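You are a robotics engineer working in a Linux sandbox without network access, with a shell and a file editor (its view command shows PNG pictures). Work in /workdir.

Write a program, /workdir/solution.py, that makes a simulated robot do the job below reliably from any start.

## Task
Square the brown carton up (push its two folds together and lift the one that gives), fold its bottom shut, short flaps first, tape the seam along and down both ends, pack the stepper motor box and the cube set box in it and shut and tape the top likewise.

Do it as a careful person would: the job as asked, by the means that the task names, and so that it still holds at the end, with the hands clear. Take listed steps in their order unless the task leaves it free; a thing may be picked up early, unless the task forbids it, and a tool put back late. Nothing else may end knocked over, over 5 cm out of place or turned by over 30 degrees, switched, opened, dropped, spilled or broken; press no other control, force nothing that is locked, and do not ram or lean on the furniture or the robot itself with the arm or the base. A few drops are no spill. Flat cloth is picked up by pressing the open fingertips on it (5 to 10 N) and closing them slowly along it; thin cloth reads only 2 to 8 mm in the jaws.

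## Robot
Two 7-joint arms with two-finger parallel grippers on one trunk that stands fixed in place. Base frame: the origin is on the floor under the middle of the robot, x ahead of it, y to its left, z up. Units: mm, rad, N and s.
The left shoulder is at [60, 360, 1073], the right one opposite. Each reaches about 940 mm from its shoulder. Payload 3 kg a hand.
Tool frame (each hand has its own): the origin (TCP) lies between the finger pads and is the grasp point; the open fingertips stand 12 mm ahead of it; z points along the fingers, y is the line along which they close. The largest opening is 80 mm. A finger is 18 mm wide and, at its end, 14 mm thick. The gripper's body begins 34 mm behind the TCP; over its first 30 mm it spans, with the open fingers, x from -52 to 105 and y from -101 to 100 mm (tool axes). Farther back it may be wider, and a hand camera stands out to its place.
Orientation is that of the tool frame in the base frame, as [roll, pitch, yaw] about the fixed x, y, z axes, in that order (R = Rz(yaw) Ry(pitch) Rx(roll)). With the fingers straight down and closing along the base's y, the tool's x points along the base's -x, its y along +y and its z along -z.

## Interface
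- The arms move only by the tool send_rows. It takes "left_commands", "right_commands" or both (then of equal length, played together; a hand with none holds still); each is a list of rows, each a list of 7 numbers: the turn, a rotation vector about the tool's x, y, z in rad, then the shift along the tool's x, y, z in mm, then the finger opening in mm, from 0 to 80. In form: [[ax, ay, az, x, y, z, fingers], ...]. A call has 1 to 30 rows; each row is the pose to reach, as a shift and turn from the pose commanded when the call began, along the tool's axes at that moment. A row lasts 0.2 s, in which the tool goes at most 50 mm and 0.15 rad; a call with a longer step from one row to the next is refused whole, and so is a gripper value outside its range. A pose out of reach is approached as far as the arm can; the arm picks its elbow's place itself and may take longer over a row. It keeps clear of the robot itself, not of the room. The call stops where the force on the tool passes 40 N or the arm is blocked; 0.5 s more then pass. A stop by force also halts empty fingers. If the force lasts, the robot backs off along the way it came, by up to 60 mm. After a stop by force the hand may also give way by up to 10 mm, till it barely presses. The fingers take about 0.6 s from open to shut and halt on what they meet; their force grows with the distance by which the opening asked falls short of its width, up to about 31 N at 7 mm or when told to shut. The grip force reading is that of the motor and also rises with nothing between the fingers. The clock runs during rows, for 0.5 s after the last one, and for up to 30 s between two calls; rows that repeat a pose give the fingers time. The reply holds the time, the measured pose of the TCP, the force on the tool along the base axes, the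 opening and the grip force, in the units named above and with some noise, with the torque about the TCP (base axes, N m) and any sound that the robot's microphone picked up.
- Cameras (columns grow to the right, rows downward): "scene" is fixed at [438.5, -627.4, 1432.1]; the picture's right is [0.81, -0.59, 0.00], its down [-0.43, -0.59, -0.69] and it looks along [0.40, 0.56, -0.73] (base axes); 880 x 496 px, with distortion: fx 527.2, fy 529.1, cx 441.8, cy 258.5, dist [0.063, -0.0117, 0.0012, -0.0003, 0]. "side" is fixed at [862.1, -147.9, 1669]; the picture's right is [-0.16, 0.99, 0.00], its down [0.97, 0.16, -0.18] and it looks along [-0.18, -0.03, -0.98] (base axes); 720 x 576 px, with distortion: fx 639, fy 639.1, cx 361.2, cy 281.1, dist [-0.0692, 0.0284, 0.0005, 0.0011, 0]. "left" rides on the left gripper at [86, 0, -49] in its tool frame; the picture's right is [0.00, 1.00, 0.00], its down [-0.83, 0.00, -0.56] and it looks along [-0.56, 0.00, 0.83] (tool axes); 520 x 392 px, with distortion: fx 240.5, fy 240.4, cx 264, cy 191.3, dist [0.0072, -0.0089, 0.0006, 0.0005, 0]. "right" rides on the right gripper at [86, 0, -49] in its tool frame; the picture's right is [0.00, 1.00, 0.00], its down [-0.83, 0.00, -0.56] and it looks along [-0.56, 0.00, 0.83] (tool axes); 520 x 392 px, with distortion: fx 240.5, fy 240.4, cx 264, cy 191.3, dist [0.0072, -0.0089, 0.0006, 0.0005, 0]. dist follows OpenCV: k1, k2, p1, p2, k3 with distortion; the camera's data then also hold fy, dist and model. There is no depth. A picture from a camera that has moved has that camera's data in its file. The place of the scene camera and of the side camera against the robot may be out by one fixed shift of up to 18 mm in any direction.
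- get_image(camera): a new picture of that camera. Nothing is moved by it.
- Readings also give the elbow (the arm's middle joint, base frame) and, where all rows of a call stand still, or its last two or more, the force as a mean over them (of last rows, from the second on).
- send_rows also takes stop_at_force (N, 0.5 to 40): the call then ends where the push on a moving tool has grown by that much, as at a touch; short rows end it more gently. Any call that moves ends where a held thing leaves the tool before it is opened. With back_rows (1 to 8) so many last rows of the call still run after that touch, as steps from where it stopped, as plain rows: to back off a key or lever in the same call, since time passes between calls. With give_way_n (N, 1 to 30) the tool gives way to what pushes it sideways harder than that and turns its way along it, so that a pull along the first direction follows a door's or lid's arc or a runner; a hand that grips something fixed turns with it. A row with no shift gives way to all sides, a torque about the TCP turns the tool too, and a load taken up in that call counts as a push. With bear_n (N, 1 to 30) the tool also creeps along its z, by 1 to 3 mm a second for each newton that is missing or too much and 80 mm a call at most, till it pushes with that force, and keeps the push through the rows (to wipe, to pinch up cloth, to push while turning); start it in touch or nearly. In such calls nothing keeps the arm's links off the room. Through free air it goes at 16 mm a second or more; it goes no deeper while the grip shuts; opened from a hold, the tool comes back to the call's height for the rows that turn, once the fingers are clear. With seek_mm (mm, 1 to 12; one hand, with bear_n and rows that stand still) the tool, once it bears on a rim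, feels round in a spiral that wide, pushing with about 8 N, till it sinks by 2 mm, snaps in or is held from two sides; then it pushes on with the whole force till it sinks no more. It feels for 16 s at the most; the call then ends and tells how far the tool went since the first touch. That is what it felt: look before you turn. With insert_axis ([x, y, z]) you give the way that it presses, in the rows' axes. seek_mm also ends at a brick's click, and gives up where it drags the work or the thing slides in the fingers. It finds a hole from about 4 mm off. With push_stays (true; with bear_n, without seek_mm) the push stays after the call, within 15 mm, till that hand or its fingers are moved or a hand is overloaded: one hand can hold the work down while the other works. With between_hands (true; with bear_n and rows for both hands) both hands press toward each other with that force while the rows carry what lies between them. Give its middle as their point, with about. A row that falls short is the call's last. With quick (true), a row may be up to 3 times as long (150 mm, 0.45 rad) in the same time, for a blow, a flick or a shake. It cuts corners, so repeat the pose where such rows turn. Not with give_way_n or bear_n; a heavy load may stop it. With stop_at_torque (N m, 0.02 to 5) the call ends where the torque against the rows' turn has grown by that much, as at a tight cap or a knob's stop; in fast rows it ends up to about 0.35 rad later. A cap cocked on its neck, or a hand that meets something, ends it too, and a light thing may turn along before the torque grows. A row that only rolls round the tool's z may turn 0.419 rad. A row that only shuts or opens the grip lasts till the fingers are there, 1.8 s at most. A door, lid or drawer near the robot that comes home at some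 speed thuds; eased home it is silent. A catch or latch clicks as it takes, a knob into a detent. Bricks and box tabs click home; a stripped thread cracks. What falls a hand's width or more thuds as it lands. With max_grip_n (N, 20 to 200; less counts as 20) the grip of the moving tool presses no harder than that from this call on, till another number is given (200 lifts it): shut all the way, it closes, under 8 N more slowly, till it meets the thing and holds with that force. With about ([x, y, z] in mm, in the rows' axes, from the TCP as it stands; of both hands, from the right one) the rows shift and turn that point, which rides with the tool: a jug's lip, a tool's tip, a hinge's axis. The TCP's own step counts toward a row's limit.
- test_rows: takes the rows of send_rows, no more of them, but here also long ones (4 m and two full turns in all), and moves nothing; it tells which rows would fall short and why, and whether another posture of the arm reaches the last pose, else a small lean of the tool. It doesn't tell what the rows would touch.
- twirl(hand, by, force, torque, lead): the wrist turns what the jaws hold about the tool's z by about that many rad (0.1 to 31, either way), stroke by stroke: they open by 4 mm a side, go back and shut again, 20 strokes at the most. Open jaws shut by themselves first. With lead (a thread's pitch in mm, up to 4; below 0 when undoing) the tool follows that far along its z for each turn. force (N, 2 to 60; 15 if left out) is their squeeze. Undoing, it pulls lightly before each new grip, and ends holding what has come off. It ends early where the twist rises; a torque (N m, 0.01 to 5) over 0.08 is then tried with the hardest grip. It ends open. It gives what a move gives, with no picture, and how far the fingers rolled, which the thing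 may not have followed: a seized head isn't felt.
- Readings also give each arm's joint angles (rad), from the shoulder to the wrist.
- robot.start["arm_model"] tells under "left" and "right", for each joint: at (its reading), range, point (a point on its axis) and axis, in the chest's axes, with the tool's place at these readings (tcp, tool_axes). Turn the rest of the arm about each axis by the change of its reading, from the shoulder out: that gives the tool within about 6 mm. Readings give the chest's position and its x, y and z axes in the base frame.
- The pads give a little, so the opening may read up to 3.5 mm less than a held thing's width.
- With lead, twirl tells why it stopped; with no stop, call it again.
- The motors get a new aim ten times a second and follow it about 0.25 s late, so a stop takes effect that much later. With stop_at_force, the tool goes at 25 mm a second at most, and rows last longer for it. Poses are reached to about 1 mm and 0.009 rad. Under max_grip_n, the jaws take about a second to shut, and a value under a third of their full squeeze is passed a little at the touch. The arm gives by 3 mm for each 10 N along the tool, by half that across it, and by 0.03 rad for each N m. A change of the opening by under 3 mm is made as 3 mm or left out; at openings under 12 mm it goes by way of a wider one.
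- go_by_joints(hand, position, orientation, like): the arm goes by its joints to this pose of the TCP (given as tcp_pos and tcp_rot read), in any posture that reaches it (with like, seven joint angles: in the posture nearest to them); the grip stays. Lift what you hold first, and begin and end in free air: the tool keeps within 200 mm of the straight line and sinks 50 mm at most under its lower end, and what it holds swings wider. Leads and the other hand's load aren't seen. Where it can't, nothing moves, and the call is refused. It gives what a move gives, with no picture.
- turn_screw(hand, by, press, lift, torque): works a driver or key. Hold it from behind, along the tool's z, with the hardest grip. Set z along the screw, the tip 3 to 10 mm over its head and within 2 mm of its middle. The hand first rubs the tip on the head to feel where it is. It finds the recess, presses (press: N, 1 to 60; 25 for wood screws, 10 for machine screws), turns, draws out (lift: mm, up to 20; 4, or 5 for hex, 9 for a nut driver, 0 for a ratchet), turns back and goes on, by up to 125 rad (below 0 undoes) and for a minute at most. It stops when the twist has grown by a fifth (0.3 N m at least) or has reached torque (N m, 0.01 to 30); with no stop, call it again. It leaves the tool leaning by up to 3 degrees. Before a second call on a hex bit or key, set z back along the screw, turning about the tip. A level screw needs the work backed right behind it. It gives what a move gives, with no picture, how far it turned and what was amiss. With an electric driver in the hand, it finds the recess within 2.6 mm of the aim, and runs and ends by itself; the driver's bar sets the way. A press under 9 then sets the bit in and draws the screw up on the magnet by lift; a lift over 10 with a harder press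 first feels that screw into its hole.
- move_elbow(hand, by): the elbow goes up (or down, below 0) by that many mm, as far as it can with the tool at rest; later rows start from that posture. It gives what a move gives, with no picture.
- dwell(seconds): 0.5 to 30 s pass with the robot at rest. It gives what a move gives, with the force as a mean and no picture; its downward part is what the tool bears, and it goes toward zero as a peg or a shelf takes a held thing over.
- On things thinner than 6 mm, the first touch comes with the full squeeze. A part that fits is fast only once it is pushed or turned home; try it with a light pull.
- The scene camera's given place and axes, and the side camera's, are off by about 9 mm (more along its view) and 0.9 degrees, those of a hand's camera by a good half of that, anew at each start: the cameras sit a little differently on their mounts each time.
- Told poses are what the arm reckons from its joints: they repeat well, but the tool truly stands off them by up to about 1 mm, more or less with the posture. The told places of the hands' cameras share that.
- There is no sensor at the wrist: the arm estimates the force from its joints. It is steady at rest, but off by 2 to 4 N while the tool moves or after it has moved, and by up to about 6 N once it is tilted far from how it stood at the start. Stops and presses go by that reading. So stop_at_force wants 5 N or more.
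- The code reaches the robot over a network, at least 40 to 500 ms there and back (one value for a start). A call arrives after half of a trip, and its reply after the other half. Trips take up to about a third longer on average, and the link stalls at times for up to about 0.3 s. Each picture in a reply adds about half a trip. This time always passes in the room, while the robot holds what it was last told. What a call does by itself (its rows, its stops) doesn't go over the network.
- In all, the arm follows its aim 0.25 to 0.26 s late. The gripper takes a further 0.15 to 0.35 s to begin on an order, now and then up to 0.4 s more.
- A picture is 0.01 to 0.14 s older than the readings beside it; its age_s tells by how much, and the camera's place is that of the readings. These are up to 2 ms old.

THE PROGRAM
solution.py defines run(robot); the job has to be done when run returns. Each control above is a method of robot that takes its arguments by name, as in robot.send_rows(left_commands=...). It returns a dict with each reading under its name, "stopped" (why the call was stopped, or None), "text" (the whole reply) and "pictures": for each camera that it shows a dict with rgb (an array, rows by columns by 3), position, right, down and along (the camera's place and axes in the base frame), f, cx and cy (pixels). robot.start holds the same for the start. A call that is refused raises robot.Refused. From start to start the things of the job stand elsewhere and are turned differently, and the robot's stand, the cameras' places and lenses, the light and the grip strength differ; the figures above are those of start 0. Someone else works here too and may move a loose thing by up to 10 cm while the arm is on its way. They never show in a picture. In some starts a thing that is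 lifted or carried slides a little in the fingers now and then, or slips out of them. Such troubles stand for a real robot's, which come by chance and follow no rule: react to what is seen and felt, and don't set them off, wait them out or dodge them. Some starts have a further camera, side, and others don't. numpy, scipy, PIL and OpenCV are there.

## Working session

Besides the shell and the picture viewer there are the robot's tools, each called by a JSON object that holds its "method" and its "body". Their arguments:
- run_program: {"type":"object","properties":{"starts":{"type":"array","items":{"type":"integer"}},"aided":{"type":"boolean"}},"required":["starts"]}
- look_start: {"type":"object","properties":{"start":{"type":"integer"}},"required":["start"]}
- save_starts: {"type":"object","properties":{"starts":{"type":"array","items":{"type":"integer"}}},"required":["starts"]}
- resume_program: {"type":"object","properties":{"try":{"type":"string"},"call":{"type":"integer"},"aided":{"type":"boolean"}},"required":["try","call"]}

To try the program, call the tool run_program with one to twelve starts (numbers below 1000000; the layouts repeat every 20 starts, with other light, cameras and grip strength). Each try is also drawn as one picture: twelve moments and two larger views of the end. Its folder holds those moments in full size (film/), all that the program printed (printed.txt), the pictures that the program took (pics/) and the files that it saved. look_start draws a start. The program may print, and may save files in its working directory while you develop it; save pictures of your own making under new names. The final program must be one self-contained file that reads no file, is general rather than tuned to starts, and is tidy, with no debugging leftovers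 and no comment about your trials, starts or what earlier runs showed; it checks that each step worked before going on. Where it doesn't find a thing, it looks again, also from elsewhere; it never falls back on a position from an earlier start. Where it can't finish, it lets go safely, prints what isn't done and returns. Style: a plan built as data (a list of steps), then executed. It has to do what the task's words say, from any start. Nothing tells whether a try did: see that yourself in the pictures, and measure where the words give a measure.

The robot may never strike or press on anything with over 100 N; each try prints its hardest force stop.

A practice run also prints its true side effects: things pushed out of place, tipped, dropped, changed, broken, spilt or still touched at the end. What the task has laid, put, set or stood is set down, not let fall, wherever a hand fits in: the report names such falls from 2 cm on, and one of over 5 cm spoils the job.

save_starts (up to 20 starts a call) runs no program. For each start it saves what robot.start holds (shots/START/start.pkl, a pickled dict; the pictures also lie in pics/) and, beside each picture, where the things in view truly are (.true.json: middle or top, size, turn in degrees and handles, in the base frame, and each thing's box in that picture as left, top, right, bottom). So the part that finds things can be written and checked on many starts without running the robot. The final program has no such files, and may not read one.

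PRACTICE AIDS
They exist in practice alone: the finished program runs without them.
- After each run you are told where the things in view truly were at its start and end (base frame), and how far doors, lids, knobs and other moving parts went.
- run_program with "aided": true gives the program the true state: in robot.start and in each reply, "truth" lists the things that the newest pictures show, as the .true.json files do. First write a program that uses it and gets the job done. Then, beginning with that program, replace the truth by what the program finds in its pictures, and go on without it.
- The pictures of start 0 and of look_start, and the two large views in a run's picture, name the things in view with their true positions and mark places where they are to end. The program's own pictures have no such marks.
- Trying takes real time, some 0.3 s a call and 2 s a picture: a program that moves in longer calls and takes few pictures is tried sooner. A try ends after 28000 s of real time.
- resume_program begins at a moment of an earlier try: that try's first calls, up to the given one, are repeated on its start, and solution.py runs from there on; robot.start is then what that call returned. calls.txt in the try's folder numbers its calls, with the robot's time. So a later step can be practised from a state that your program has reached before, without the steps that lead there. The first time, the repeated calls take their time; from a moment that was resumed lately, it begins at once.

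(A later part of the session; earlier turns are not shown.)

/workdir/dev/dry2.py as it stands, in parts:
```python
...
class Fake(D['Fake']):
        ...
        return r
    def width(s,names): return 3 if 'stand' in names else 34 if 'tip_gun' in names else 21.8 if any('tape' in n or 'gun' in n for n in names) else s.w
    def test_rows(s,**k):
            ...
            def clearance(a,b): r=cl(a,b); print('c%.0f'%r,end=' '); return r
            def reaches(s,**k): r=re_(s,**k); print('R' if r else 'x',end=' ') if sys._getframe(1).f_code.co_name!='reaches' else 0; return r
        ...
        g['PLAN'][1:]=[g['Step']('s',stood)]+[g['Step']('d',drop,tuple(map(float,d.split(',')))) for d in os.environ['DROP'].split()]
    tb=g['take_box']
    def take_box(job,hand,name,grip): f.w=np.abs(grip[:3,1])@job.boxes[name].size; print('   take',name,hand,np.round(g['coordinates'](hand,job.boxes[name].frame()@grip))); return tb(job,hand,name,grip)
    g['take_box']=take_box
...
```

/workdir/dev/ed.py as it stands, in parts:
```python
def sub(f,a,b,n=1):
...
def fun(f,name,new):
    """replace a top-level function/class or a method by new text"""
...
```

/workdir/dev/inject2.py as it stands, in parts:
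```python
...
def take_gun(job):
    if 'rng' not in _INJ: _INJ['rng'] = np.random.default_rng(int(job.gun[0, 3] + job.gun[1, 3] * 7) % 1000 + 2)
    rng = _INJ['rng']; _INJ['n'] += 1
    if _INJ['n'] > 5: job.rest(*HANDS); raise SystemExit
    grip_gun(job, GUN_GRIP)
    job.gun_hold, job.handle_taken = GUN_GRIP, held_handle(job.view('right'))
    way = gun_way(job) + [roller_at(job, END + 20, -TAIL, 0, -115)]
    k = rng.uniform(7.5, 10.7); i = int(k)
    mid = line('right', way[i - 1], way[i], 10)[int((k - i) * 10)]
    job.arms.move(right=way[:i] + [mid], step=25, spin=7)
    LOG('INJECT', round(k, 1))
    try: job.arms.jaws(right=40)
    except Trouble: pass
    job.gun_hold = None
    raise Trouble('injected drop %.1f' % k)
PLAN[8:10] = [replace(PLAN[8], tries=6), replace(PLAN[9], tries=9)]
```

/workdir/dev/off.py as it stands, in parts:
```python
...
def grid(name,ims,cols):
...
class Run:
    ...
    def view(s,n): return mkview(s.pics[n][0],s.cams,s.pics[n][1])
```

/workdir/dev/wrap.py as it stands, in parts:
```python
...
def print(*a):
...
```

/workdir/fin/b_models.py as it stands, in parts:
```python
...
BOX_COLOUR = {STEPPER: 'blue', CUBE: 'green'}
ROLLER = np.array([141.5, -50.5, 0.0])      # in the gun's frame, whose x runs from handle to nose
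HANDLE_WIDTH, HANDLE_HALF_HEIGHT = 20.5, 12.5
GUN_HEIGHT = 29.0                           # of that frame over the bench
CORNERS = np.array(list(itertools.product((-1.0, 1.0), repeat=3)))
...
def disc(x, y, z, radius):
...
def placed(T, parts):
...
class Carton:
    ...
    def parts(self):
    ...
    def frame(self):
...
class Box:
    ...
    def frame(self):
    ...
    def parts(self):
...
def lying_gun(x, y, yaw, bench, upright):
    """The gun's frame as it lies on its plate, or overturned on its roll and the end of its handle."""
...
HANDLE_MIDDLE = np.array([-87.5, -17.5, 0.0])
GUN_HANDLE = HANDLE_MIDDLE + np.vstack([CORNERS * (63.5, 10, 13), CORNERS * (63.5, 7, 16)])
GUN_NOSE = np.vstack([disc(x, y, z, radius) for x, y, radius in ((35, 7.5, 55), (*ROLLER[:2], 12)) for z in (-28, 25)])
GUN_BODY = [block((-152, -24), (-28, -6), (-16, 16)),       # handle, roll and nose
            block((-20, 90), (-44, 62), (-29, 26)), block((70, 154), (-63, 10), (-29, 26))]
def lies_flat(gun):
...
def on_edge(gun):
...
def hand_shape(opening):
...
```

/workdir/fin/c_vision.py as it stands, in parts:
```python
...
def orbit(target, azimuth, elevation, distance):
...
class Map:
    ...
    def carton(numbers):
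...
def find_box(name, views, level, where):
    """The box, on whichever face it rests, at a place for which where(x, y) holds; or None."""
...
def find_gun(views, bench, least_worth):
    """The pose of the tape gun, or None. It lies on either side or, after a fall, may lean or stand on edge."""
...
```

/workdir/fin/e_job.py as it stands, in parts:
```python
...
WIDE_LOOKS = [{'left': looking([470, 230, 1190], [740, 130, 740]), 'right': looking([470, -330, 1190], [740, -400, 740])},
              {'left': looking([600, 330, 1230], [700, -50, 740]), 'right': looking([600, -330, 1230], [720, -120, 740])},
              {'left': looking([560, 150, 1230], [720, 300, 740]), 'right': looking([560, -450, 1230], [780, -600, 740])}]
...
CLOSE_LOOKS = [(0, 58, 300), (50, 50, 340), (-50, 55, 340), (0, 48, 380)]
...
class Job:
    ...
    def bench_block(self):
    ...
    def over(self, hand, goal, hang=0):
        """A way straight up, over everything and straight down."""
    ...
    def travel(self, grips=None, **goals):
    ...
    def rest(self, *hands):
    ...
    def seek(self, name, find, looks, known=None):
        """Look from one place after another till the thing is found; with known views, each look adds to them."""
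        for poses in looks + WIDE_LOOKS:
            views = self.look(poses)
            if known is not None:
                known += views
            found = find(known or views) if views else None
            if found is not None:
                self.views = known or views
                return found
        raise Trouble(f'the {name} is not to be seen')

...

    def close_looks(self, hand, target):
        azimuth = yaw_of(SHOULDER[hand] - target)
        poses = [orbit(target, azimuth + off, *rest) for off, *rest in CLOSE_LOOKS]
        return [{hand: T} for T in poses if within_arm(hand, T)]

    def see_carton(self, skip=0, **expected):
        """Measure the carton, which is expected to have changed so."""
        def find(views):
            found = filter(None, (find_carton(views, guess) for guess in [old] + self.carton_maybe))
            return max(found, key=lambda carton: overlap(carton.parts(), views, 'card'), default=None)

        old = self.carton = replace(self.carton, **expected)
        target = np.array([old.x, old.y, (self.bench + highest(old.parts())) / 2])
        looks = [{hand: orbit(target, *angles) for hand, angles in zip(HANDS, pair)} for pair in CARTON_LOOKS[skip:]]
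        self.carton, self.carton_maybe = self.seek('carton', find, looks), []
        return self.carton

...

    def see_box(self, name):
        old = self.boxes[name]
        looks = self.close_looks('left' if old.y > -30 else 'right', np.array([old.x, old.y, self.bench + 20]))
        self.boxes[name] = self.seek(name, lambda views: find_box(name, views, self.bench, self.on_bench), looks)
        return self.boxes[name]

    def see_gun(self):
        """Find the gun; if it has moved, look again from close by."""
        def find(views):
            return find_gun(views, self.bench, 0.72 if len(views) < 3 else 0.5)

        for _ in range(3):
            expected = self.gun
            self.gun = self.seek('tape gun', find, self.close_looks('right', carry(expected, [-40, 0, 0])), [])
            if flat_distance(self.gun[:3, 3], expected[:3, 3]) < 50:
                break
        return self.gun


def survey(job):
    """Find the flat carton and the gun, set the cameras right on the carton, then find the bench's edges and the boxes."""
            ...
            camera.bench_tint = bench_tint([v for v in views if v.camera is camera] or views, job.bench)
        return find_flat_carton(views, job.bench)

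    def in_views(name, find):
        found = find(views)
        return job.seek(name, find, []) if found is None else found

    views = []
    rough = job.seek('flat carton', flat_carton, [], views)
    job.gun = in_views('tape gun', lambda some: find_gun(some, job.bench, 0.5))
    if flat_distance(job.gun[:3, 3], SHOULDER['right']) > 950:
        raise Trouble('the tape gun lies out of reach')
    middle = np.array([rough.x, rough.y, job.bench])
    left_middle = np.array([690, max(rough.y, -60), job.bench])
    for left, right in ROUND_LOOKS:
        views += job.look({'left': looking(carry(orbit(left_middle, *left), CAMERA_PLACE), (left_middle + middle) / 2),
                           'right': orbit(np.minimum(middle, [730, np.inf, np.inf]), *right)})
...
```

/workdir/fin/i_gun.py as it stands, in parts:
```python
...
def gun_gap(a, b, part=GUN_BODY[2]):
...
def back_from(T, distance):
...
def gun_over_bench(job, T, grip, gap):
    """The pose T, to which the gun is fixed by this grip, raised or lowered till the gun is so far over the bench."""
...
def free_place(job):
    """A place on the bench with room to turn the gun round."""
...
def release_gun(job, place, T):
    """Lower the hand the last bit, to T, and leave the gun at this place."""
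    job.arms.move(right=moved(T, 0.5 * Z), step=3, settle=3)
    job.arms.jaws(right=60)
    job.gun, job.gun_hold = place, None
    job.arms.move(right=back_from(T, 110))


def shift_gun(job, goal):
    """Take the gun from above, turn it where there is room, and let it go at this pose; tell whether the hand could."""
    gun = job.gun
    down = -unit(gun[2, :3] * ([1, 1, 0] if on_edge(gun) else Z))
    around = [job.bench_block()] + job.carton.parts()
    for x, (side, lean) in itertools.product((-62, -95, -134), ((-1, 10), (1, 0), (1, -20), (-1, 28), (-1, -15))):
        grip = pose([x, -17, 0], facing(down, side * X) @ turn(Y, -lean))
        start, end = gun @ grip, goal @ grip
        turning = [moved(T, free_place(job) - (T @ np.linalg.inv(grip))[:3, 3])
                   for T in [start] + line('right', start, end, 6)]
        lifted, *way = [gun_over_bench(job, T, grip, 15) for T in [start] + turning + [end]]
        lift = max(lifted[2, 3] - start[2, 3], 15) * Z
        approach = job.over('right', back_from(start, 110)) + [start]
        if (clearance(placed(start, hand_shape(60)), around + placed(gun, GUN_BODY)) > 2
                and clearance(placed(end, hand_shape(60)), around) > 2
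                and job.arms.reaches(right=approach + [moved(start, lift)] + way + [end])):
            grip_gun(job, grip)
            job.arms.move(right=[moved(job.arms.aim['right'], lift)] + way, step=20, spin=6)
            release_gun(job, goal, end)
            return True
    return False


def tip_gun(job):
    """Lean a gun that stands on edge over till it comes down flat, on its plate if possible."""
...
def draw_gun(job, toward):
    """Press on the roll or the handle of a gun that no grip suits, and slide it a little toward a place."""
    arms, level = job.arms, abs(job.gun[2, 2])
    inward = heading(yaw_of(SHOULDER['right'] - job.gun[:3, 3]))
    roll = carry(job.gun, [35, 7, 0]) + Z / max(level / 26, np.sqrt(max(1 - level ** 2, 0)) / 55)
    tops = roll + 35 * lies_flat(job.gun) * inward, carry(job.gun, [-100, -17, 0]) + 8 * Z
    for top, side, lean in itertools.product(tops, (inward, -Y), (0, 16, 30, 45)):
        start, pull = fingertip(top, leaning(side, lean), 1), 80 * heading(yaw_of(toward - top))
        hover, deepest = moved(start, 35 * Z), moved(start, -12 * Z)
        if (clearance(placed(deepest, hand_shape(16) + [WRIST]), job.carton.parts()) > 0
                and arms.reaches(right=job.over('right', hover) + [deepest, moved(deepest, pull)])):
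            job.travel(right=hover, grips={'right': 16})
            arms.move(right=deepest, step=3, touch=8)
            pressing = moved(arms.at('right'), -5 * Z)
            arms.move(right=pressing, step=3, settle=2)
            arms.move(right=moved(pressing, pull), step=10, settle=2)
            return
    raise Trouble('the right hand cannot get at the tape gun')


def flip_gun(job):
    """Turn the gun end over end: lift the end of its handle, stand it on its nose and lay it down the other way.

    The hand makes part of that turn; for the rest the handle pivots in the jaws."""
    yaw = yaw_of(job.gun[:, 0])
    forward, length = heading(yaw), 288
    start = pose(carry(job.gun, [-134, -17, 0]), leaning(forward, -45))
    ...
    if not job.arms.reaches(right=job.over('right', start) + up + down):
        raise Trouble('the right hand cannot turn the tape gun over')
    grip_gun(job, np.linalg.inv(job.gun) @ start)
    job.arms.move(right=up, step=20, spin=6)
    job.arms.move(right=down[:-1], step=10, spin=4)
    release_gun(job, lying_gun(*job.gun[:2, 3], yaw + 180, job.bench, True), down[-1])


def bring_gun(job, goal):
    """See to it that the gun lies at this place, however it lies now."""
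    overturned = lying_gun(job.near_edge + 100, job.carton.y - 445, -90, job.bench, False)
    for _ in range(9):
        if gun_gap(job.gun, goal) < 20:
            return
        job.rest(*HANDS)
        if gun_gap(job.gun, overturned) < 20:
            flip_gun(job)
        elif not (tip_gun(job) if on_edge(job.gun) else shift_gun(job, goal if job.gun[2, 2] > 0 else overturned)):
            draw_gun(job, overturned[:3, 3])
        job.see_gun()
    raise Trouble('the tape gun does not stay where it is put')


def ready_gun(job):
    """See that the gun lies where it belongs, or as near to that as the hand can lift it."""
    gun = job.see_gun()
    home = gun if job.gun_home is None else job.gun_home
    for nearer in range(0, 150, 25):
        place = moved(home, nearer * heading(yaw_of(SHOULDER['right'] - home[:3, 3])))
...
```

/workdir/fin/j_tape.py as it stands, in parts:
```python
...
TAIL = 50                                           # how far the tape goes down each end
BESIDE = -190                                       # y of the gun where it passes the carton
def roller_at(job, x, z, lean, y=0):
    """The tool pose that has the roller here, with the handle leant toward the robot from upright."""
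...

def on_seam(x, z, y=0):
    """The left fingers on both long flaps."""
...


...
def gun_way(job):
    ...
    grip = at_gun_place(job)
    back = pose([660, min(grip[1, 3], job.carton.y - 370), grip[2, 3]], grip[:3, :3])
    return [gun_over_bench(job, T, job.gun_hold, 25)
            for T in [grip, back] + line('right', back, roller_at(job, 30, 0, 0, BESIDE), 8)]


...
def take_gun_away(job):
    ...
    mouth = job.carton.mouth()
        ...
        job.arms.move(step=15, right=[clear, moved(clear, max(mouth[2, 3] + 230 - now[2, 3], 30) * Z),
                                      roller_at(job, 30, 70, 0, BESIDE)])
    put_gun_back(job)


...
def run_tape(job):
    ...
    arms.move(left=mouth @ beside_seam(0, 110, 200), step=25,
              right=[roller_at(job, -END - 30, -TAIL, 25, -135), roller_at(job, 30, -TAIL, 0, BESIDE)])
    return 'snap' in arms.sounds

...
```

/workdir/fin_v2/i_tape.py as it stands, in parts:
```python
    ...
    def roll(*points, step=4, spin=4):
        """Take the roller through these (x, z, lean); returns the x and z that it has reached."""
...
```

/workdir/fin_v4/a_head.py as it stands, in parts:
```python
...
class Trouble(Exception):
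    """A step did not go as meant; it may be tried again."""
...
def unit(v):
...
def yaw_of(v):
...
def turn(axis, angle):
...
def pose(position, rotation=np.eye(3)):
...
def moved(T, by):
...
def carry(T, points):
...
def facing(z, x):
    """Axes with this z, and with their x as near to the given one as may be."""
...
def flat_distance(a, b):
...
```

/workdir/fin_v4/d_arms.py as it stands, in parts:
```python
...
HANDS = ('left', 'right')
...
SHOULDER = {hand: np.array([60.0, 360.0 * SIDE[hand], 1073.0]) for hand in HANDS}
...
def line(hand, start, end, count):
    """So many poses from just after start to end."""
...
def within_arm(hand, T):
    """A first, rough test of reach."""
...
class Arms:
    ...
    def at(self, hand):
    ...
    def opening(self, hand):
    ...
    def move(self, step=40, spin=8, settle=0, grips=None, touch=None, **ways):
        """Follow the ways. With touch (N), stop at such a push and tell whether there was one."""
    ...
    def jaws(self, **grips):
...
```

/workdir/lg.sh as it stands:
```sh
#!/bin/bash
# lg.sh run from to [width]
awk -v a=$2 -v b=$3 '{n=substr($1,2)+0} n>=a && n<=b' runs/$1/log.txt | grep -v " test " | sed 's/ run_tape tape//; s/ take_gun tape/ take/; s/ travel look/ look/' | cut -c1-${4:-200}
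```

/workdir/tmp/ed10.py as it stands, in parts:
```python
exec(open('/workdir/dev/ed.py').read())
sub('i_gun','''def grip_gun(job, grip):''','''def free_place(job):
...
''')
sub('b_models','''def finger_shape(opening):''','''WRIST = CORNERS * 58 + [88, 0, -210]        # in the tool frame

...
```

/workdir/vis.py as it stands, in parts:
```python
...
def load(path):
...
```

```bash
cd /workdir && cat > tmp/f1.py <<'EOF'
exec(open('/workdir/dev/off.py').read())
R=Run('047_start27'); ns=[n for n in sorted(R.pics) if 1217<n<1251]; print(ns)
vs=[R.view(n) for n in ns]
grid('/workdir/tmp/m.png',[v.rgb for v in vs[:9]],3)
EOF
python tmp/f1.py; grep "find_gun" runs/047_start27/log.txt | tail -12 | cut -c1-80; cat tmp/e4.py | head -30
```

```text
[1225, 1226, 1229, 1233, 1236, 1239, 1242, 1243, 1246, 1247, 1250]
#1236 = find_gun None 2.7s
#1239 = find_gun None 3.1s
#1243 = find_gun None 3.7s
#1247 = find_gun None 4.5s
#1251 = find_gun None 5.1s
#1261 = find_gun None 0.4s
#1265 = find_gun None 0.4s
#1268 = find_gun None 2.8s
#1271 = find_gun None 3.0s
#1275 = find_gun None 4.1s
#1279 = find_gun None 4.6s
#1283 = find_gun None 5.2s
exec(open('dev/off.py').read())
_r=refit_gun; ALL=[]
def refit_gun(g,v):
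    r=_r(g,v); ALL.append(r); return r
sel=sys.argv[1:]
for i,(key,run,ns,t) in enumerate(pickle.load(open('tmp/gunsets.pkl','rb'))):
    if sel and str(i) not in sel: continue
    R=Run('runs/'+run); vs=[R.view(n) for n in ns]; ALL.clear(); t0=time.time()
    g=find_gun(vs,740,0); w=max([w for a,w in ALL if np.linalg.norm(carry(a,HANDLE_MIDDLE)-carry(g,HANDLE_MIDDLE))<.01])
    err=lambda g:(np.linalg.norm(g[:3,3]-t['centre']),np.linalg.norm(carry(g,[-93,-17,0])-t['handles'][0]))
    print(i,run[4:],'tilt',t['tilt'],'got %.0f'%np.degrees(np.arccos(g[2,2])),'err %.0f %.0f'%err(g),'w %.2f'%w,'flatw %.2f'%max(a[1] for a in ALL[:4]),'bottom %.0f'%(gun_bottom(g)-740),'%.1fs'%(time.time()-t0))
```

View /workdir/tmp/m.png

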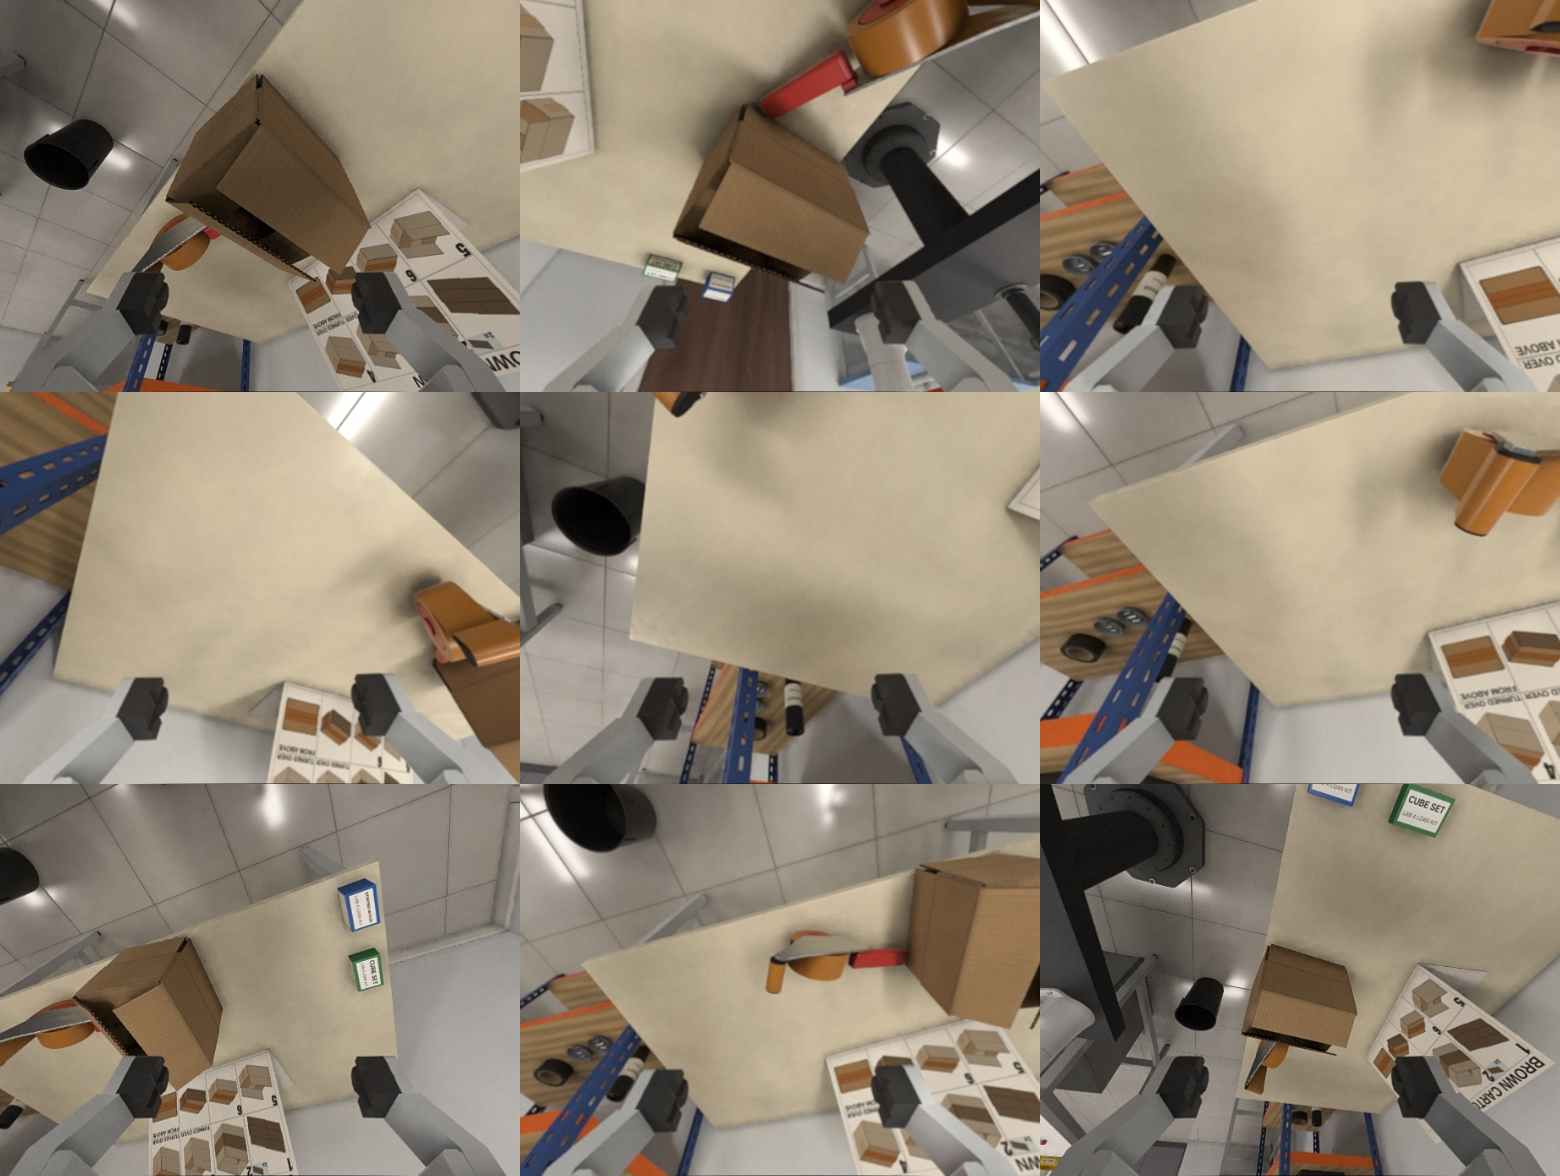

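```bash
cd /workdir && cat > tmp/f2.py <<'EOF'
exec(open('/workdir/dev/off.py').read())
_r=refit_gun; ALL=[]
def refit_gun(g,v):
    r=_r(g,v); ALL.append(r); return r
R=Run('047_start27'); ns=[n for n in sorted(R.pics) if 1227<n<1252]
rs=[n for n in ns if 'right' in R.pics[n][0]]
for sel in (ns,rs,rs[:5],rs[:6],rs[4:]):
    ALL.clear(); g=find_gun([R.view(n) for n in sel],740,0); w=max([w for a,w in ALL if np.linalg.norm(carry(a,HANDLE_MIDDLE)-carry(g,HANDLE_MIDDLE))<.01])
    print(sel,g[:3,3],yaw_of(g[:,0]).round(),g[2].round(2),round(w,2))
EOF
python tmp/f2.py; ./lg.sh 047_start27 1149 1153 230 | sed 's/l\[[^r]*r\[/r[/; s/C\[[^G]*G\[/G[/'; ./lg.sh 047_start27 919 929 230 | sed 's/l\[[^r]*r\[/r[/; s/C\[[^G]*G\[/G[/';  ./lg.sh 047_start27 216 228 260 | sed 's/l\[[^r]*r\[/r[/; s/C\[[^G]*G\[/G[/'
```

```text
[1229, 1233, 1236, 1239, 1242, 1243, 1246, 1247, 1250, 1251] [ 686.92 -276.84  795.9 ] -116.0 [  0.41  -0.91   0.   795.9 ] 0.44
[1229, 1233, 1236, 1239, 1243, 1247, 1251] [ 687.97 -276.58  792.91] -116.0 [  0.4   -0.92   0.01 792.91] 0.73
[1229, 1233, 1236, 1239, 1243] [ 696.29 -273.16  776.6 ] -116.0 [  0.37  -0.93  -0.04 776.6 ] 0.45
[1229, 1233, 1236, 1239, 1243, 1247] [ 684.39 -276.16  795.88] -116.0 [  0.4   -0.91  -0.08 795.88] 0.65
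[1243, 1247, 1251] [ 688.19 -276.34  792.06] -116.0 [  0.39  -0.92   0.01 792.06] 0.86
#1149 1712s  travel grip_gun flip_gun bring_gun ready r[706,-310,838] e[-0.1,-0.1,-0.4] F[1,-1,2] o59.8 T[0.03,0.02,-0.48] 
#1150 pic right grip_gun flip_gun bring_gun ready_gun  G[691,-521,767] y-90.0 t176
#1150 = refit_gun (T[691,-520.8,769.6] y-89.7 z4.0 0.86) 0.0s
#1151 1713s  grip_gun flip_gun bring_gun ready_gun r[710,-320,831] e[3.4,34.8,39.2] F[2,-1,1] o59.8 T[0.06,0.1,-0.27] STOP stopped in row 2 (right hand): the arm was blocked (forearm on something outside); the commanded pose is no
#1151 PRINT Trouble (ready the gun for the bottom): stopped in row 2 (right hand): the arm was blocked (forearm on something outside).
#1152 1715s  jaws let_go withdraw withdraw r[711,-320,831] e[0.3,-0.1,-0.2] F[2,-1,1] o79.9 T[0.06,0.04,-0.33] 
#1153 1716s  travel rest let_go withdraw withdraw r[710,-321,981] e[-0.4,-0.5,-0.9] F[2,-2,0] o79.9 T[-0.22,0.13,-0.45] 
#925 1402s  travel draw_gun bring_gun ready_gun r[708,-493,903] e[-0.7,0.4,-0.4] F[-0,-1,0] o16.3 
#926 1406s  draw_gun bring_gun ready_gun r[708,-493,859] e[-0.2,0,2.5] F[-1,-0,5] o16.7 T[-0.09,0.2,-0.14] 
#927 1407s  draw_gun bring_gun ready_gun r[708,-493,859] e[-0.1,0.1,4.9] F[0,-0,9] o16.7 T[-0.15,0.29,-0.09] 
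#928 1408s  draw_gun bring_gun ready_gun r[706,-502,860] e[22.6,67.1,5.2] F[-1,0,0] o16.5 T[-0.04,0.07,-0.28] STOP stopped in row 3 (right hand): the force on the tool passed its limit at 40 N (the readings are from after the
#928 PRINT Trouble (ready the gun for the bottom): stopped in row 3 (right hand): the force on the tool passed its limit at 40 N (the readings are from after the stop).
#929 1410s  jaws let_go withdraw withdraw r[706,-502,860] e[0.1,0,0] F[-1,0,-0] o36.4 T[-0.05,0.09,-0.27] 
#216 438s  jaws grip_gun shift_gun bring_gun ready_ r[627,-226,770] e[-0.1,-0,0] F[-1,-2,0] o21.9 T[-0.09,-0.32,-0.28] 
#217 444s  shift_gun bring_gun ready_gun r[690,-497,783] e[0.3,-0.2,-0.9] F[1,0,-2] o21.9 T[-0.23,-0.05,-0.1] 
#218 446s  shift_gun bring_gun ready_gun r[776,-588,784] e[-1.1,0.4,0.3] F[-1,-1,-1] o21.9 T[-0.27,-0.29,-0.42] 
#219 448s  release_gun shift_gun bring_gun ready_gu r[779,-588,771] e[1.8,-0.3,0.7] F[0,-0,-2] o21.9 T[-0.06,-0.21,-0.3] 
#220 450s  jaws release_gun shift_gun bring_gun rea r[777,-588,770] e[0.2,-0.3,-0.3] F[-0,-0,-1] o59.8 
#221 452s  release_gun shift_gun bring_gun ready_gu r[788,-583,817] e[-15.8,-5.2,-58.6] F[0,-1,-1] o59.8 T[-0.03,-0.13,-0.31] right hand out of reach, approached as far as the arm can: row 2 (row 2: the arm is stretched; short by 25.0 mm and 0.0 rad) 
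#221 PRINT Trouble (ready the gun for the bottom): a pose is out of reach.
#222 454s  jaws let_go withdraw withdraw r[788,-583,817] e[-0.1,0.1,-0.1] F[0,-1,-1] o79.9 T[-0.03,-0.13,-0.29] 
#223 455s  travel rest let_go withdraw withdraw r[785,-583,937] e[-2.8,-0.1,-43.8] F[0,-0,-1] o79.9 T[-0.25,0.14,-0.31] right hand out of reach, approached as far as the arm can: row 4 (row 4: the arm is stretch
#223 PRINT Trouble (letting go): a pose is out of reach.
#224 456s  travel rest let_go withdraw withdraw r[783,-583,958] e[-1.9,0.7,-22.3] F[-1,1,0] o79.9 T[-0.25,-0.04,-0.28] right hand out of reach, approached as far as the arm can: row 2 (row 2: the arm is stretched; short by 22.0 mm and 0.0 rad) 
#224 PRINT Trouble (letting go): a pose is out of reach.
#225 458s  travel rest let_go withdraw withdraw l[500,360,1080] e[0,0.3,-0.2] F[-0,1,0] o80.1 
#226 460s  travel rest let_go withdraw withdraw r[782,-582,980] e[-1.7,0.4,-0.4] F[2,-0,1] o79.9 T[0.12,0.19,-0.29] 
#227 461s  travel rest let_go withdraw withdraw r[771,-572,985] e[271.2,-212.5,-95] F[0,-0,0] o79.9 T[-0.11,0.08,-0.31] right hand out of reach, approached as far as the arm can: row 1 (row 1: joint 4 at its end (1 is at the shoulder); short by 14.0 mm and 0.0
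#227 PRINT Trouble (letting go): a pose is out of reach.
#228 462s go_b ease withdraw withdraw r[771,-572,986] e[0.2,0,0.5] F[0,-0,0] o79.9 T[-0.01,0.23,-0.23] 
```

```bash
cd /workdir && cat > tmp/ed11.py <<'EOF'
exec(open('/workdir/dev/ed.py').read())
# ---- looking
sub('e_job','for poses in looks + WIDE_LOOKS:','for poses in looks:')
sub('e_job',"self.seek('carton', find, looks), []","self.seek('carton', find, looks + WIDE_LOOKS), []")
fun('e_job','close_looks','''
    def close_looks(self, hand, x, y):
        target = np.array([x, y, self.bench + 25])
        poses = [orbit(target, yaw_of(SHOULDER[hand] - target) + off, *rest) for off, *rest in CLOSE_LOOKS]
        return [{hand: T} for T in poses
                if within_arm(hand, T) and clearance(placed(T, hand_shape(80)), self.carton.parts()) > 10]
''')
fun('e_job','see_box','''
    def see_box(self, name):
        old = self.boxes[name]
        looks = self.close_looks('left' if old.y > -30 else 'right', old.x, old.y) + WIDE_LOOKS
        self.boxes[name] = self.seek(name, lambda views: find_box(name, views, self.bench, self.on_bench), looks)
        return self.boxes[name]
''')
fun('e_job','see_gun','''
    def see_gun(self):
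        """Find the gun, from the side where the carton does not hide it; if it has moved, look again from close by."""
        def find(views):
            return find_gun(views, self.bench, 0.72 if len(views) < 3 else 0.5)

        for _ in range(3):
            x, y, _ = carry(self.gun, -40 * X)
            looks = self.close_looks('right', x, y) + [{'right': poses['right']} for poses in WIDE_LOOKS]
            self.gun = self.seek('tape gun', find, looks, [])
            if flat_distance(carry(self.gun, -40 * X), (x, y)) < 70:
                break
        return self.gun
''')
sub('e_job',"job.seek(name, find, []) if","job.seek(name, find, WIDE_LOOKS) if")
sub('e_job',"job.seek('flat carton', flat_carton, [], views)","job.seek('flat carton', flat_carton, WIDE_LOOKS, views)")
sub('k_plan','''    job.gun_hold = None
    for hands in (HANDS''','''    if job.gun_hold is not None:
        job.gun, job.gun_hold = arms.at('right') @ np.linalg.inv(job.gun_hold), None
    for hands in (HANDS''')
# ---- grips
fun('i_gun','grip_gun','''
def jaw_widths(grip):
    """How wide the gun is at this grip, and how far the jaws open for it."""
    if grip[0, 3] > -24:
        return 51.5, 80
    return 21 * abs(grip[1, 1]) + 34 * abs(grip[2, 1]), 60


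def grip_gun(job, grip):
    """Take the gun at a tool pose that is given in its frame."""
    arms, (width, opening) = job.arms, jaw_widths(grip)
    job.travel(right=back_from(job.gun @ grip, 110), grips={'right': opening})
    seen, worth = refit_gun(job.gun, [job.view('right')] + ([] if lies_flat(job.gun) else job.views))
    if worth < 0.4 or gun_gap(seen, job.gun, GUN_BODY[0]) > 20:
        raise Trouble('the tape gun is not where it was')
    job.gun = seen
    arms.move(right=back_from(seen @ grip, 45))
    if arms.move(right=seen @ grip, step=5, touch=12):
        raise Trouble('the fingers met something over the tape gun')
    arms.jaws(right=0)
    if abs(arms.opening('right') / width - 1) > 0.16:
        raise Trouble('the grip on the tape gun is bad')
    if job.gun_home is None:
        job.gun_home = seen
''')
sub('i_gun','''    job.arms.jaws(right=60)
''','''    job.arms.jaws(right=jaw_widths(np.linalg.inv(place) @ T)[1])
''')
fun('i_gun','shift_gun','''
def grips_from_above(gun):
    """Grips along the handle and, if the gun stands on edge, on top of its roll."""
    down = -unit(gun[2, :3] * ([1, 1, 0] if on_edge(gun) else Z))
    places = [[x, -17, 0] for x in (-62, -95, -134)] + [ROLL - 36 * down] * int(on_edge(gun))
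    return [pose(place, facing(down, side * X) @ turn(Y, -lean))
            for place in places for side, lean in ((-1, 10), (1, 0), (1, -20), (-1, 28), (-1, -15))]


def shift_gun(job, goal):
    """Take the gun, turn it where there is room, and let it go at this pose; tell whether the hand could."""
    around = [job.bench_block()] + job.carton.parts()
    for grip in grips_from_above(job.gun):
        start, end, hand = job.gun @ grip, goal @ grip, hand_shape(jaw_widths(grip)[1])
        turning = [moved(T, free_place(job) - (T @ np.linalg.inv(grip))[:3, 3])
                   for T in [start] + line('right', start, end, 6)]
        lifted, *way = [gun_over_bench(job, T, grip, 15) for T in [start] + turning + [end]]
        lift = max(lifted[2, 3] - start[2, 3], 15) * Z
        coming, going = job.over('right', back_from(start, 110)) + [start], [end, back_from(end, 110)]
        if (clearance(placed(start, hand), around + placed(job.gun, GUN_BODY)) > 2
                and clearance(placed(end, hand), around) > 2
                and job.arms.reaches(right=coming + [moved(start, lift)] + way + going)):
            grip_gun(job, grip)
            job.arms.move(right=[moved(job.arms.aim['right'], lift)] + way, step=20, spin=6)
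            release_gun(job, goal, end)
            return True
    return False
''')
sub('i_gun','roll = carry(job.gun, [35, 7, 0]) +','roll = carry(job.gun, ROLL) +')
sub('b_models','''ROLLER = np.array([141.5, -50.5, 0.0])      # in the gun's frame, whose x runs from handle to nose
''','''ROLLER = np.array([141.5, -50.5, 0.0])      # in the gun's frame, whose x runs from handle to nose
ROLL = np.array([35.0, 7.5, 0.0])           # the middle of the roll of tape
''')
sub('b_models','''np.vstack([disc(x, y, z, radius) for x, y, radius in ((35, 7.5, 55), (*ROLLER[:2], 12)) for z in (-28, 25)])''','''np.vstack([disc(x, y, z, radius) for (x, y, _), radius in ((ROLL, 55), (ROLLER, 12)) for z in (-28, 25)])''')
fun('i_gun','bring_gun','''
def bring_gun(job, goal):
    """See to it that the gun lies at this place, however it lies now."""
    for _ in range(9):
        if gun_gap(job.gun, goal) < 20:
            return
        upright = job.gun[2, 2] > 0
        across = lying_gun(job.near_edge + 100, job.carton.y - 445, -90, job.bench, upright)
        job.rest(*HANDS)
        if on_edge(job.gun):
            taken = tip_gun(job)
        elif upright:
            taken = shift_gun(job, goal) or shift_gun(job, across)
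        else:
            taken = flip_gun(job) if gun_gap(job.gun, across) < 20 else shift_gun(job, across)
        if not taken:
            draw_gun(job, across[:3, 3])
        job.see_gun()
    raise Trouble('the tape gun does not stay where it is put')
''')
sub('i_gun','''        raise Trouble('the right hand cannot turn the tape gun over')
''','''        return False
''')
sub('i_gun','''job.bench, True), down[-1])
''','''job.bench, True), down[-1])
    return True
''')
# ---- the way, further in from the edge
sub('j_tape','''def on_seam(''','''def beside_carton(job, z):
    """The gun upright on the carton's right, well in from the bench's edge."""
    return roller_at(job, np.clip(job.near_edge - 510, 30, 90), z, 0, BESIDE)


def on_seam(''')
sub('j_tape',"roller_at(job, 30, 0, 0, BESIDE)","beside_carton(job, 0)")
sub('j_tape',"roller_at(job, 30, 70, 0, BESIDE)","beside_carton(job, 70)")
sub('j_tape',"roller_at(job, 30, -TAIL, 0, BESIDE)","beside_carton(job, -TAIL)")
sub('j_tape',"pose([660, min(grip[1, 3]","pose([max(job.near_edge + 100, 660), min(grip[1, 3]")
sub('/workdir/dev/inject2.py','''    try: job.arms.jaws(right=40)
    except Trouble: pass
    job.gun_hold = None
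''','''    for o in (40, 0):
        try: job.arms.jaws(right=o)
        except Trouble: pass
''')
sub('/workdir/dev/dry2.py',"34 if 'tip_gun' in names else","s.gw if 'grip_gun' in names else")
sub('/workdir/dev/dry2.py',"    tb=g['take_box']\n","    gg=g['grip_gun']\n    def grip_gun(job,grip): f.gw=g['jaw_widths'](grip)[0]; return gg(job,grip)\n    g['grip_gun']=grip_gun\n    tb=g['take_box']\n")
EOF
python tmp/ed11.py && DROP="779,-311,174,-90,-21 770,-283,-169,-90,-21 730,-480,-152,-90,-21 751,-487,-146,0 687,-279,-115,-90,-21 669,-274,-65,0 700,-400,-140,180" python dev/dry2.py 0 4 7 2>&1 | grep "^===\|DROP\|_gun [TF ]\|->\|Trouble\|BAD\|Error\|line" | cut -c1-130
```

```text
=== layout 0
DROP 779.0 -311.0 174.0 -90.0 -21.0
      tip_gun False [ 779. -311.  790.] 174 0.0
      draw_gun  [ 779. -311.  790.] 174 0.0
      tip_gun False [ 747. -379.  790.] 174 0.0
      draw_gun  [ 747. -379.  790.] 174 0.0
      tip_gun True [ 722. -440.  806.] -177 0.77
travel grip_gun grip_gun shift_gun   #62  {} (515, 'hand', 'hand') r m0.07 [ 802. -418.  912.] [-0.3  1.   0.3  1.  -0.3  1.4 -3.2
   -> True
DROP 770.0 -283.0 -169.0 -90.0 -21.0
      tip_gun False [ 770. -283.  790.] -169 0.0
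      draw_gun  [ 770. -283.  790.] -169 0.0
      tip_gun False [ 743. -353.  790.] -169 0.0
      draw_gun  [ 743. -353.  790.] -169 0.0
      tip_gun True [ 722. -440.  806.] -160 0.77
   -> True
DROP 730.0 -480.0 -152.0 -90.0 -21.0
      tip_gun True [ 722. -440.  806.] -143 0.77
travel grip_gun grip_gun shift_gun   #157  {} (586, 'hand', 'fore') r m0.03 [ 776. -377.  877.] [-0.3  0.9  0.5  1.3 -0.5  1.2 -3.
   -> True
DROP 751.0 -487.0 -146.0 0.0 0
travel grip_gun grip_gun shift_gun   #178  {} (515, 'hand', 'hand') r m0.00 [ 809. -428.  912.] [-0.3  1.   0.5  1.  -0.5  1.4 -3.
travel grip_gun grip_gun shift_gun   #179  {} (590, 'up', 'up') r m0.05 [ 809. -428.  877.] [-0.3  1.1  0.5  1.  -0.5  1.3 -3.6]
grip_gun grip_gun shift_gun bring_gun   #181  {} (590, 'up', 'up') r m0.06 [ 799. -434.  813.] [-0.4  1.1  0.5  1.1 -0.6  1.2 -3.6
grip_gun grip_gun shift_gun bring_gun   #182  {} (590, 'up', 'up') r m0.07 [ 793. -438.  769.] [-0.4  1.2  0.5  1.1 -0.6  1.2 -3.6
   -> True
DROP 687.0 -279.0 -115.0 -90.0 -21.0
      tip_gun False [ 687. -279.  790.] -115 0.0
      draw_gun  [ 687. -279.  790.] -115 0.0
travel grip_gun grip_gun shift_gun   #209  {} (438, 'hand', 'fore') r m0.01 [ 721. -279.  892.] [ 0.7  0.7 -0.6  1.6  0.3  1.   2.
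      tip_gun True [ 722. -440.  806.] -106 0.77
   -> True
DROP 669.0 -274.0 -65.0 0.0 0
   -> True
DROP 700.0 -400.0 -140.0 180.0 0
travel grip_gun grip_gun shift_gun   #265  {} (436, 'hand', 'up') r m0.00 [ 773. -361.  874.] [ 0.7  1.2 -1.1  1.3  0.9  1.4  2.1]
grip_gun grip_gun shift_gun bring_gun   #267  {} (436, 'hand', 'up') r m0.00 [ 764. -368.  810.] [ 0.7  1.2 -1.   1.3  0.8  1.2  2
grip_gun grip_gun shift_gun bring_gun   #268  {} (437, 'hand', 'up') r m0.00 [ 758. -373.  766.] [ 0.6  1.2 -0.9  1.3  0.8  1.1  2
jaws grip_gun grip_gun shift_gun   #269  {} (440, 'hand', 'up') r m0.00 [ 758. -373.  766.] [ 0.6  1.2 -0.9  1.3  0.8  1.1  2.1]
      flip_gun True [ 682. -515.  769.] 90 1.0
   -> True
=== layout 4
DROP 779.0 -311.0 174.0 -90.0 -21.0
      tip_gun False [ 779. -311.  790.] 174 0.0
      draw_gun  [ 779. -311.  790.] 174 0.0
      tip_gun False [ 752. -381.  790.] 174 0.0
      draw_gun  [ 752. -381.  790.] 174 0.0
      tip_gun False [ 725. -451.  790.] 174 0.0
      draw_gun  [ 725. -451.  790.] 174 0.0
      tip_gun True [ 740. -440.  806.] -177 0.77
   -> True
DROP 770.0 -283.0 -169.0 -90.0 -21.0
      tip_gun False [ 770. -283.  790.] -169 0.0
      draw_gun  [ 770. -283.  790.] -169 0.0
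      tip_gun False [ 748. -355.  790.] -169 0.0
      draw_gun  [ 748. -355.  790.] -169 0.0
travel grip_gun grip_gun shift_gun   #110  {} (514, 'hand', 'hand') r m0.00 [ 808. -411.  922.] [-0.2  1.   0.4  0.9 -0.3  1.4 -3.
      tip_gun True [ 740. -440.  806.] -160 0.77
travel grip_gun grip_gun shift_gun   #126  {} (514, 'hand', 'hand') r m0.01 [ 810. -396.  912.] [-0.2  1.   0.4  0.9 -0.4  1.4 -3.
   -> True
DROP 730.0 -480.0 -152.0 -90.0 -21.0
      tip_gun True [ 740. -440.  806.] -143 0.77
travel grip_gun grip_gun shift_gun   #165  {} (585, 'hand', 'fore') r m0.02 [ 794. -377.  877.] [-0.3  1.   0.5  1.1 -0.5  1.3 -3.
   -> True
DROP 751.0 -487.0 -146.0 0.0 0
travel grip_gun grip_gun shift_gun   #186  {} (515, 'hand', 'hand') r m0.00 [ 809. -428.  912.] [-0.3  1.   0.5  1.  -0.5  1.4 -3.
travel grip_gun grip_gun shift_gun   #187  {} (590, 'up', 'up') r m0.05 [ 809. -428.  877.] [-0.3  1.1  0.5  1.  -0.5  1.3 -3.6]
grip_gun grip_gun shift_gun bring_gun   #189  {} (590, 'up', 'up') r m0.06 [ 799. -434.  813.] [-0.4  1.1  0.5  1.1 -0.6  1.2 -3.6
grip_gun grip_gun shift_gun bring_gun   #190  {} (590, 'up', 'up') r m0.07 [ 793. -438.  769.] [-0.4  1.2  0.5  1.1 -0.6  1.2 -3.6
   -> True
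DROP 687.0 -279.0 -115.0 -90.0 -21.0
      tip_gun False [ 687. -279.  790.] -115 0.0
      draw_gun  [ 687. -279.  790.] -115 0.0
travel grip_gun grip_gun shift_gun   #217  {} (439, 'hand', 'fore') r m0.01 [ 726. -279.  892.] [ 0.7  0.7 -0.6  1.6  0.3  1.   2.
      tip_gun True [ 740. -440.  806.] -106 0.77
   -> True
DROP 669.0 -274.0 -65.0 0.0 0
   -> True
DROP 700.0 -400.0 -140.0 180.0 0
travel grip_gun grip_gun shift_gun   #271  {} (436, 'hand', 'up') r m0.00 [ 773. -361.  874.] [ 0.7  1.2 -1.1  1.3  0.9  1.4  2.1]
grip_gun grip_gun shift_gun bring_gun   #273  {} (436, 'hand', 'up') r m0.00 [ 764. -368.  810.] [ 0.7  1.2 -1.   1.3  0.8  1.2  2
grip_gun grip_gun shift_gun bring_gun   #274  {} (437, 'hand', 'up') r m0.00 [ 758. -373.  766.] [ 0.6  1.2 -0.9  1.3  0.8  1.1  2
jaws grip_gun grip_gun shift_gun   #275  {} (440, 'hand', 'up') r m0.00 [ 758. -373.  766.] [ 0.6  1.2 -0.9  1.3  0.8  1.1  2.1]
      flip_gun True [ 700. -515.  769.] 90 1.0
travel look seek see_gun   #297  {} (590, 'up', 'up') l m0.64 [ 500.  360. 1080.] [-0.  -0.3  0.   2.4  0.   1.1 -0. ] r m0.03 [ 7
   -> True
=== layout 7
DROP 779.0 -311.0 174.0 -90.0 -21.0
      tip_gun False [ 779. -311.  790.] 174 0.0
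      draw_gun  [ 779. -311.  790.] 174 0.0
      tip_gun False [ 753. -382.  790.] 174 0.0
      draw_gun  [ 753. -382.  790.] 174 0.0
      tip_gun False [ 728. -452.  790.] 174 0.0
      draw_gun  [ 728. -452.  790.] 174 0.0
travel grip_gun grip_gun shift_gun   #56  {} (520, 'hand', 'hand') r m0.06 [ 785. -531.  892.] [-0.4  1.   0.3  1.  -0.3  1.4 -3.1
      tip_gun True [ 745. -440.  806.] -177 0.77
   -> True
DROP 770.0 -283.0 -169.0 -90.0 -21.0
      tip_gun False [ 770. -283.  790.] -169 0.0
      draw_gun  [ 770. -283.  790.] -169 0.0
      tip_gun False [ 750. -355.  790.] -169 0.0
      draw_gun  [ 750. -355.  790.] -169 0.0
      tip_gun False [ 730. -427.  790.] -169 0.0
      draw_gun  [ 730. -427.  790.] -169 0.0
      tip_gun True [ 745. -440.  806.] -160 0.77
   -> True
DROP 730.0 -480.0 -152.0 -90.0 -21.0
      tip_gun True [ 745. -440.  806.] -143 0.77
travel grip_gun grip_gun shift_gun   #173  {} (584, 'hand', 'fore') r m0.01 [ 799. -377.  877.] [-0.3  1.   0.5  1.1 -0.5  1.3 -3.
   -> True
DROP 751.0 -487.0 -146.0 0.0 0
travel grip_gun grip_gun shift_gun   #194  {} (515, 'hand', 'hand') r m0.00 [ 809. -428.  912.] [-0.3  1.   0.5  1.  -0.5  1.4 -3.
travel grip_gun grip_gun shift_gun   #195  {} (590, 'up', 'up') r m0.05 [ 809. -428.  877.] [-0.3  1.1  0.5  1.  -0.5  1.3 -3.6]
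grip_gun grip_gun shift_gun bring_gun   #197  {} (590, 'up', 'up') r m0.06 [ 799. -434.  813.] [-0.4  1.1  0.5  1.1 -0.6  1.2 -3.6
grip_gun grip_gun shift_gun bring_gun   #198  {} (590, 'up', 'up') r m0.07 [ 793. -438.  769.] [-0.4  1.2  0.5  1.1 -0.6  1.2 -3.6
   -> True
DROP 687.0 -279.0 -115.0 -90.0 -21.0
      tip_gun False [ 687. -279.  790.] -115 0.0
      draw_gun  [ 687. -279.  790.] -115 0.0
travel grip_gun grip_gun shift_gun   #225  {} (439, 'hand', 'fore') r m0.01 [ 728. -278.  892.] [ 0.7  0.7 -0.6  1.6  0.3  1.   2.
      tip_gun True [ 745. -440.  806.] -106 0.77
   -> True
DROP 669.0 -274.0 -65.0 0.0 0
   -> True
DROP 700.0 -400.0 -140.0 180.0 0
travel grip_gun grip_gun shift_gun   #281  {} (436, 'hand', 'up') r m0.00 [ 773. -361.  874.] [ 0.7  1.2 -1.1  1.3  0.9  1.4  2.1]
grip_gun grip_gun shift_gun bring_gun   #283  {} (436, 'hand', 'up') r m0.00 [ 764. -368.  810.] [ 0.7  1.2 -1.   1.3  0.8  1.2  2
grip_gun grip_gun shift_gun bring_gun   #284  {} (437, 'hand', 'up') r m0.00 [ 758. -373.  766.] [ 0.6  1.2 -0.9  1.3  0.8  1.1  2
jaws grip_gun grip_gun shift_gun   #285  {} (440, 'hand', 'up') r m0.00 [ 758. -373.  766.] [ 0.6  1.2 -0.9  1.3  0.8  1.1  2.1]
      flip_gun True [ 705. -515.  769.] 90 1.0
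travel look seek see_gun   #307  {} (590, 'up', 'up') l m0.64 [ 500.  360. 1080.] [-0.  -0.3  0.   2.4  0.   1.1 -0. ] r m0.00 [ 7
   -> True
```

```bash
cd /workdir && cat > tmp/f1.py <<'EOF'
exec(open('/workdir/dev/off.py').read())
R=Run('047_start24'); ns=[n for n in sorted(R.pics) if 232<n<264 and 'right' in R.pics[n][0]]; print(ns)
vs=[R.view(n) for n in ns]
grid('/workdir/tmp/m.png',[v.rgb for v in vs[-4:]],2)
print([t for t in R.pics[ns[-1]][2] if 'gun' in t['name']])
EOF
python tmp/f1.py; grep "bench_edges" runs/047_start*/log.txt | cut -c1-80; python -c "
import json;L=json.load(open('dev/layouts.json'));print([(k,v['xe']) for k,v in L.items()])"
```

```text
[241, 244, 248, 251, 254, 257, 260]
[{'name': 'red tape gun', 'centre': [625.0, -256.0, 827.0], 'size': [307.0, 125.0, 58.0], 'yaw': 170.0, 'tilt': 90, 'foot_top_z': [671.0, 983.0], 'handles': [[673.0, -264.0, 908.0]]}]
runs/047_start20/log.txt:#24 = bench_edges (590.00 295.00) 0.1s
runs/047_start24/log.txt:#24 = bench_edges (590.00 395.00) 0.1s
runs/047_start26/log.txt:#24 = bench_edges (590.00 340.00) 0.1s
runs/047_start27/log.txt:#24 = bench_edges (590.00 395.00) 0.1s
runs/047_start28/log.txt:#24 = bench_edges (540.00 395.00) 0.0s
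runs/047_start31/log.txt:#24 = bench_edges (540.00 395.00) 0.1s
runs/047_start37/log.txt:#24 = bench_edges (540.00 350.00) 0.1s
runs/047_start39/log.txt:#24 = bench_edges (540.00 345.00) 0.1s
[('0', 582), ('1', 515), ('2', 330.0), ('3', 550.0), ('4', 600.0), ('5', 570), ('6', 595.0), ('7', 605.0), ('8', 550.0), ('9', 535.0), ('10', 540.0), ('11', 520.0), ('12', 540), ('13', 540), ('14', 555.0), ('15', 540.0), ('16', 550.0), ('17', 550.0), ('18', 545), ('19', 545.0)]
```

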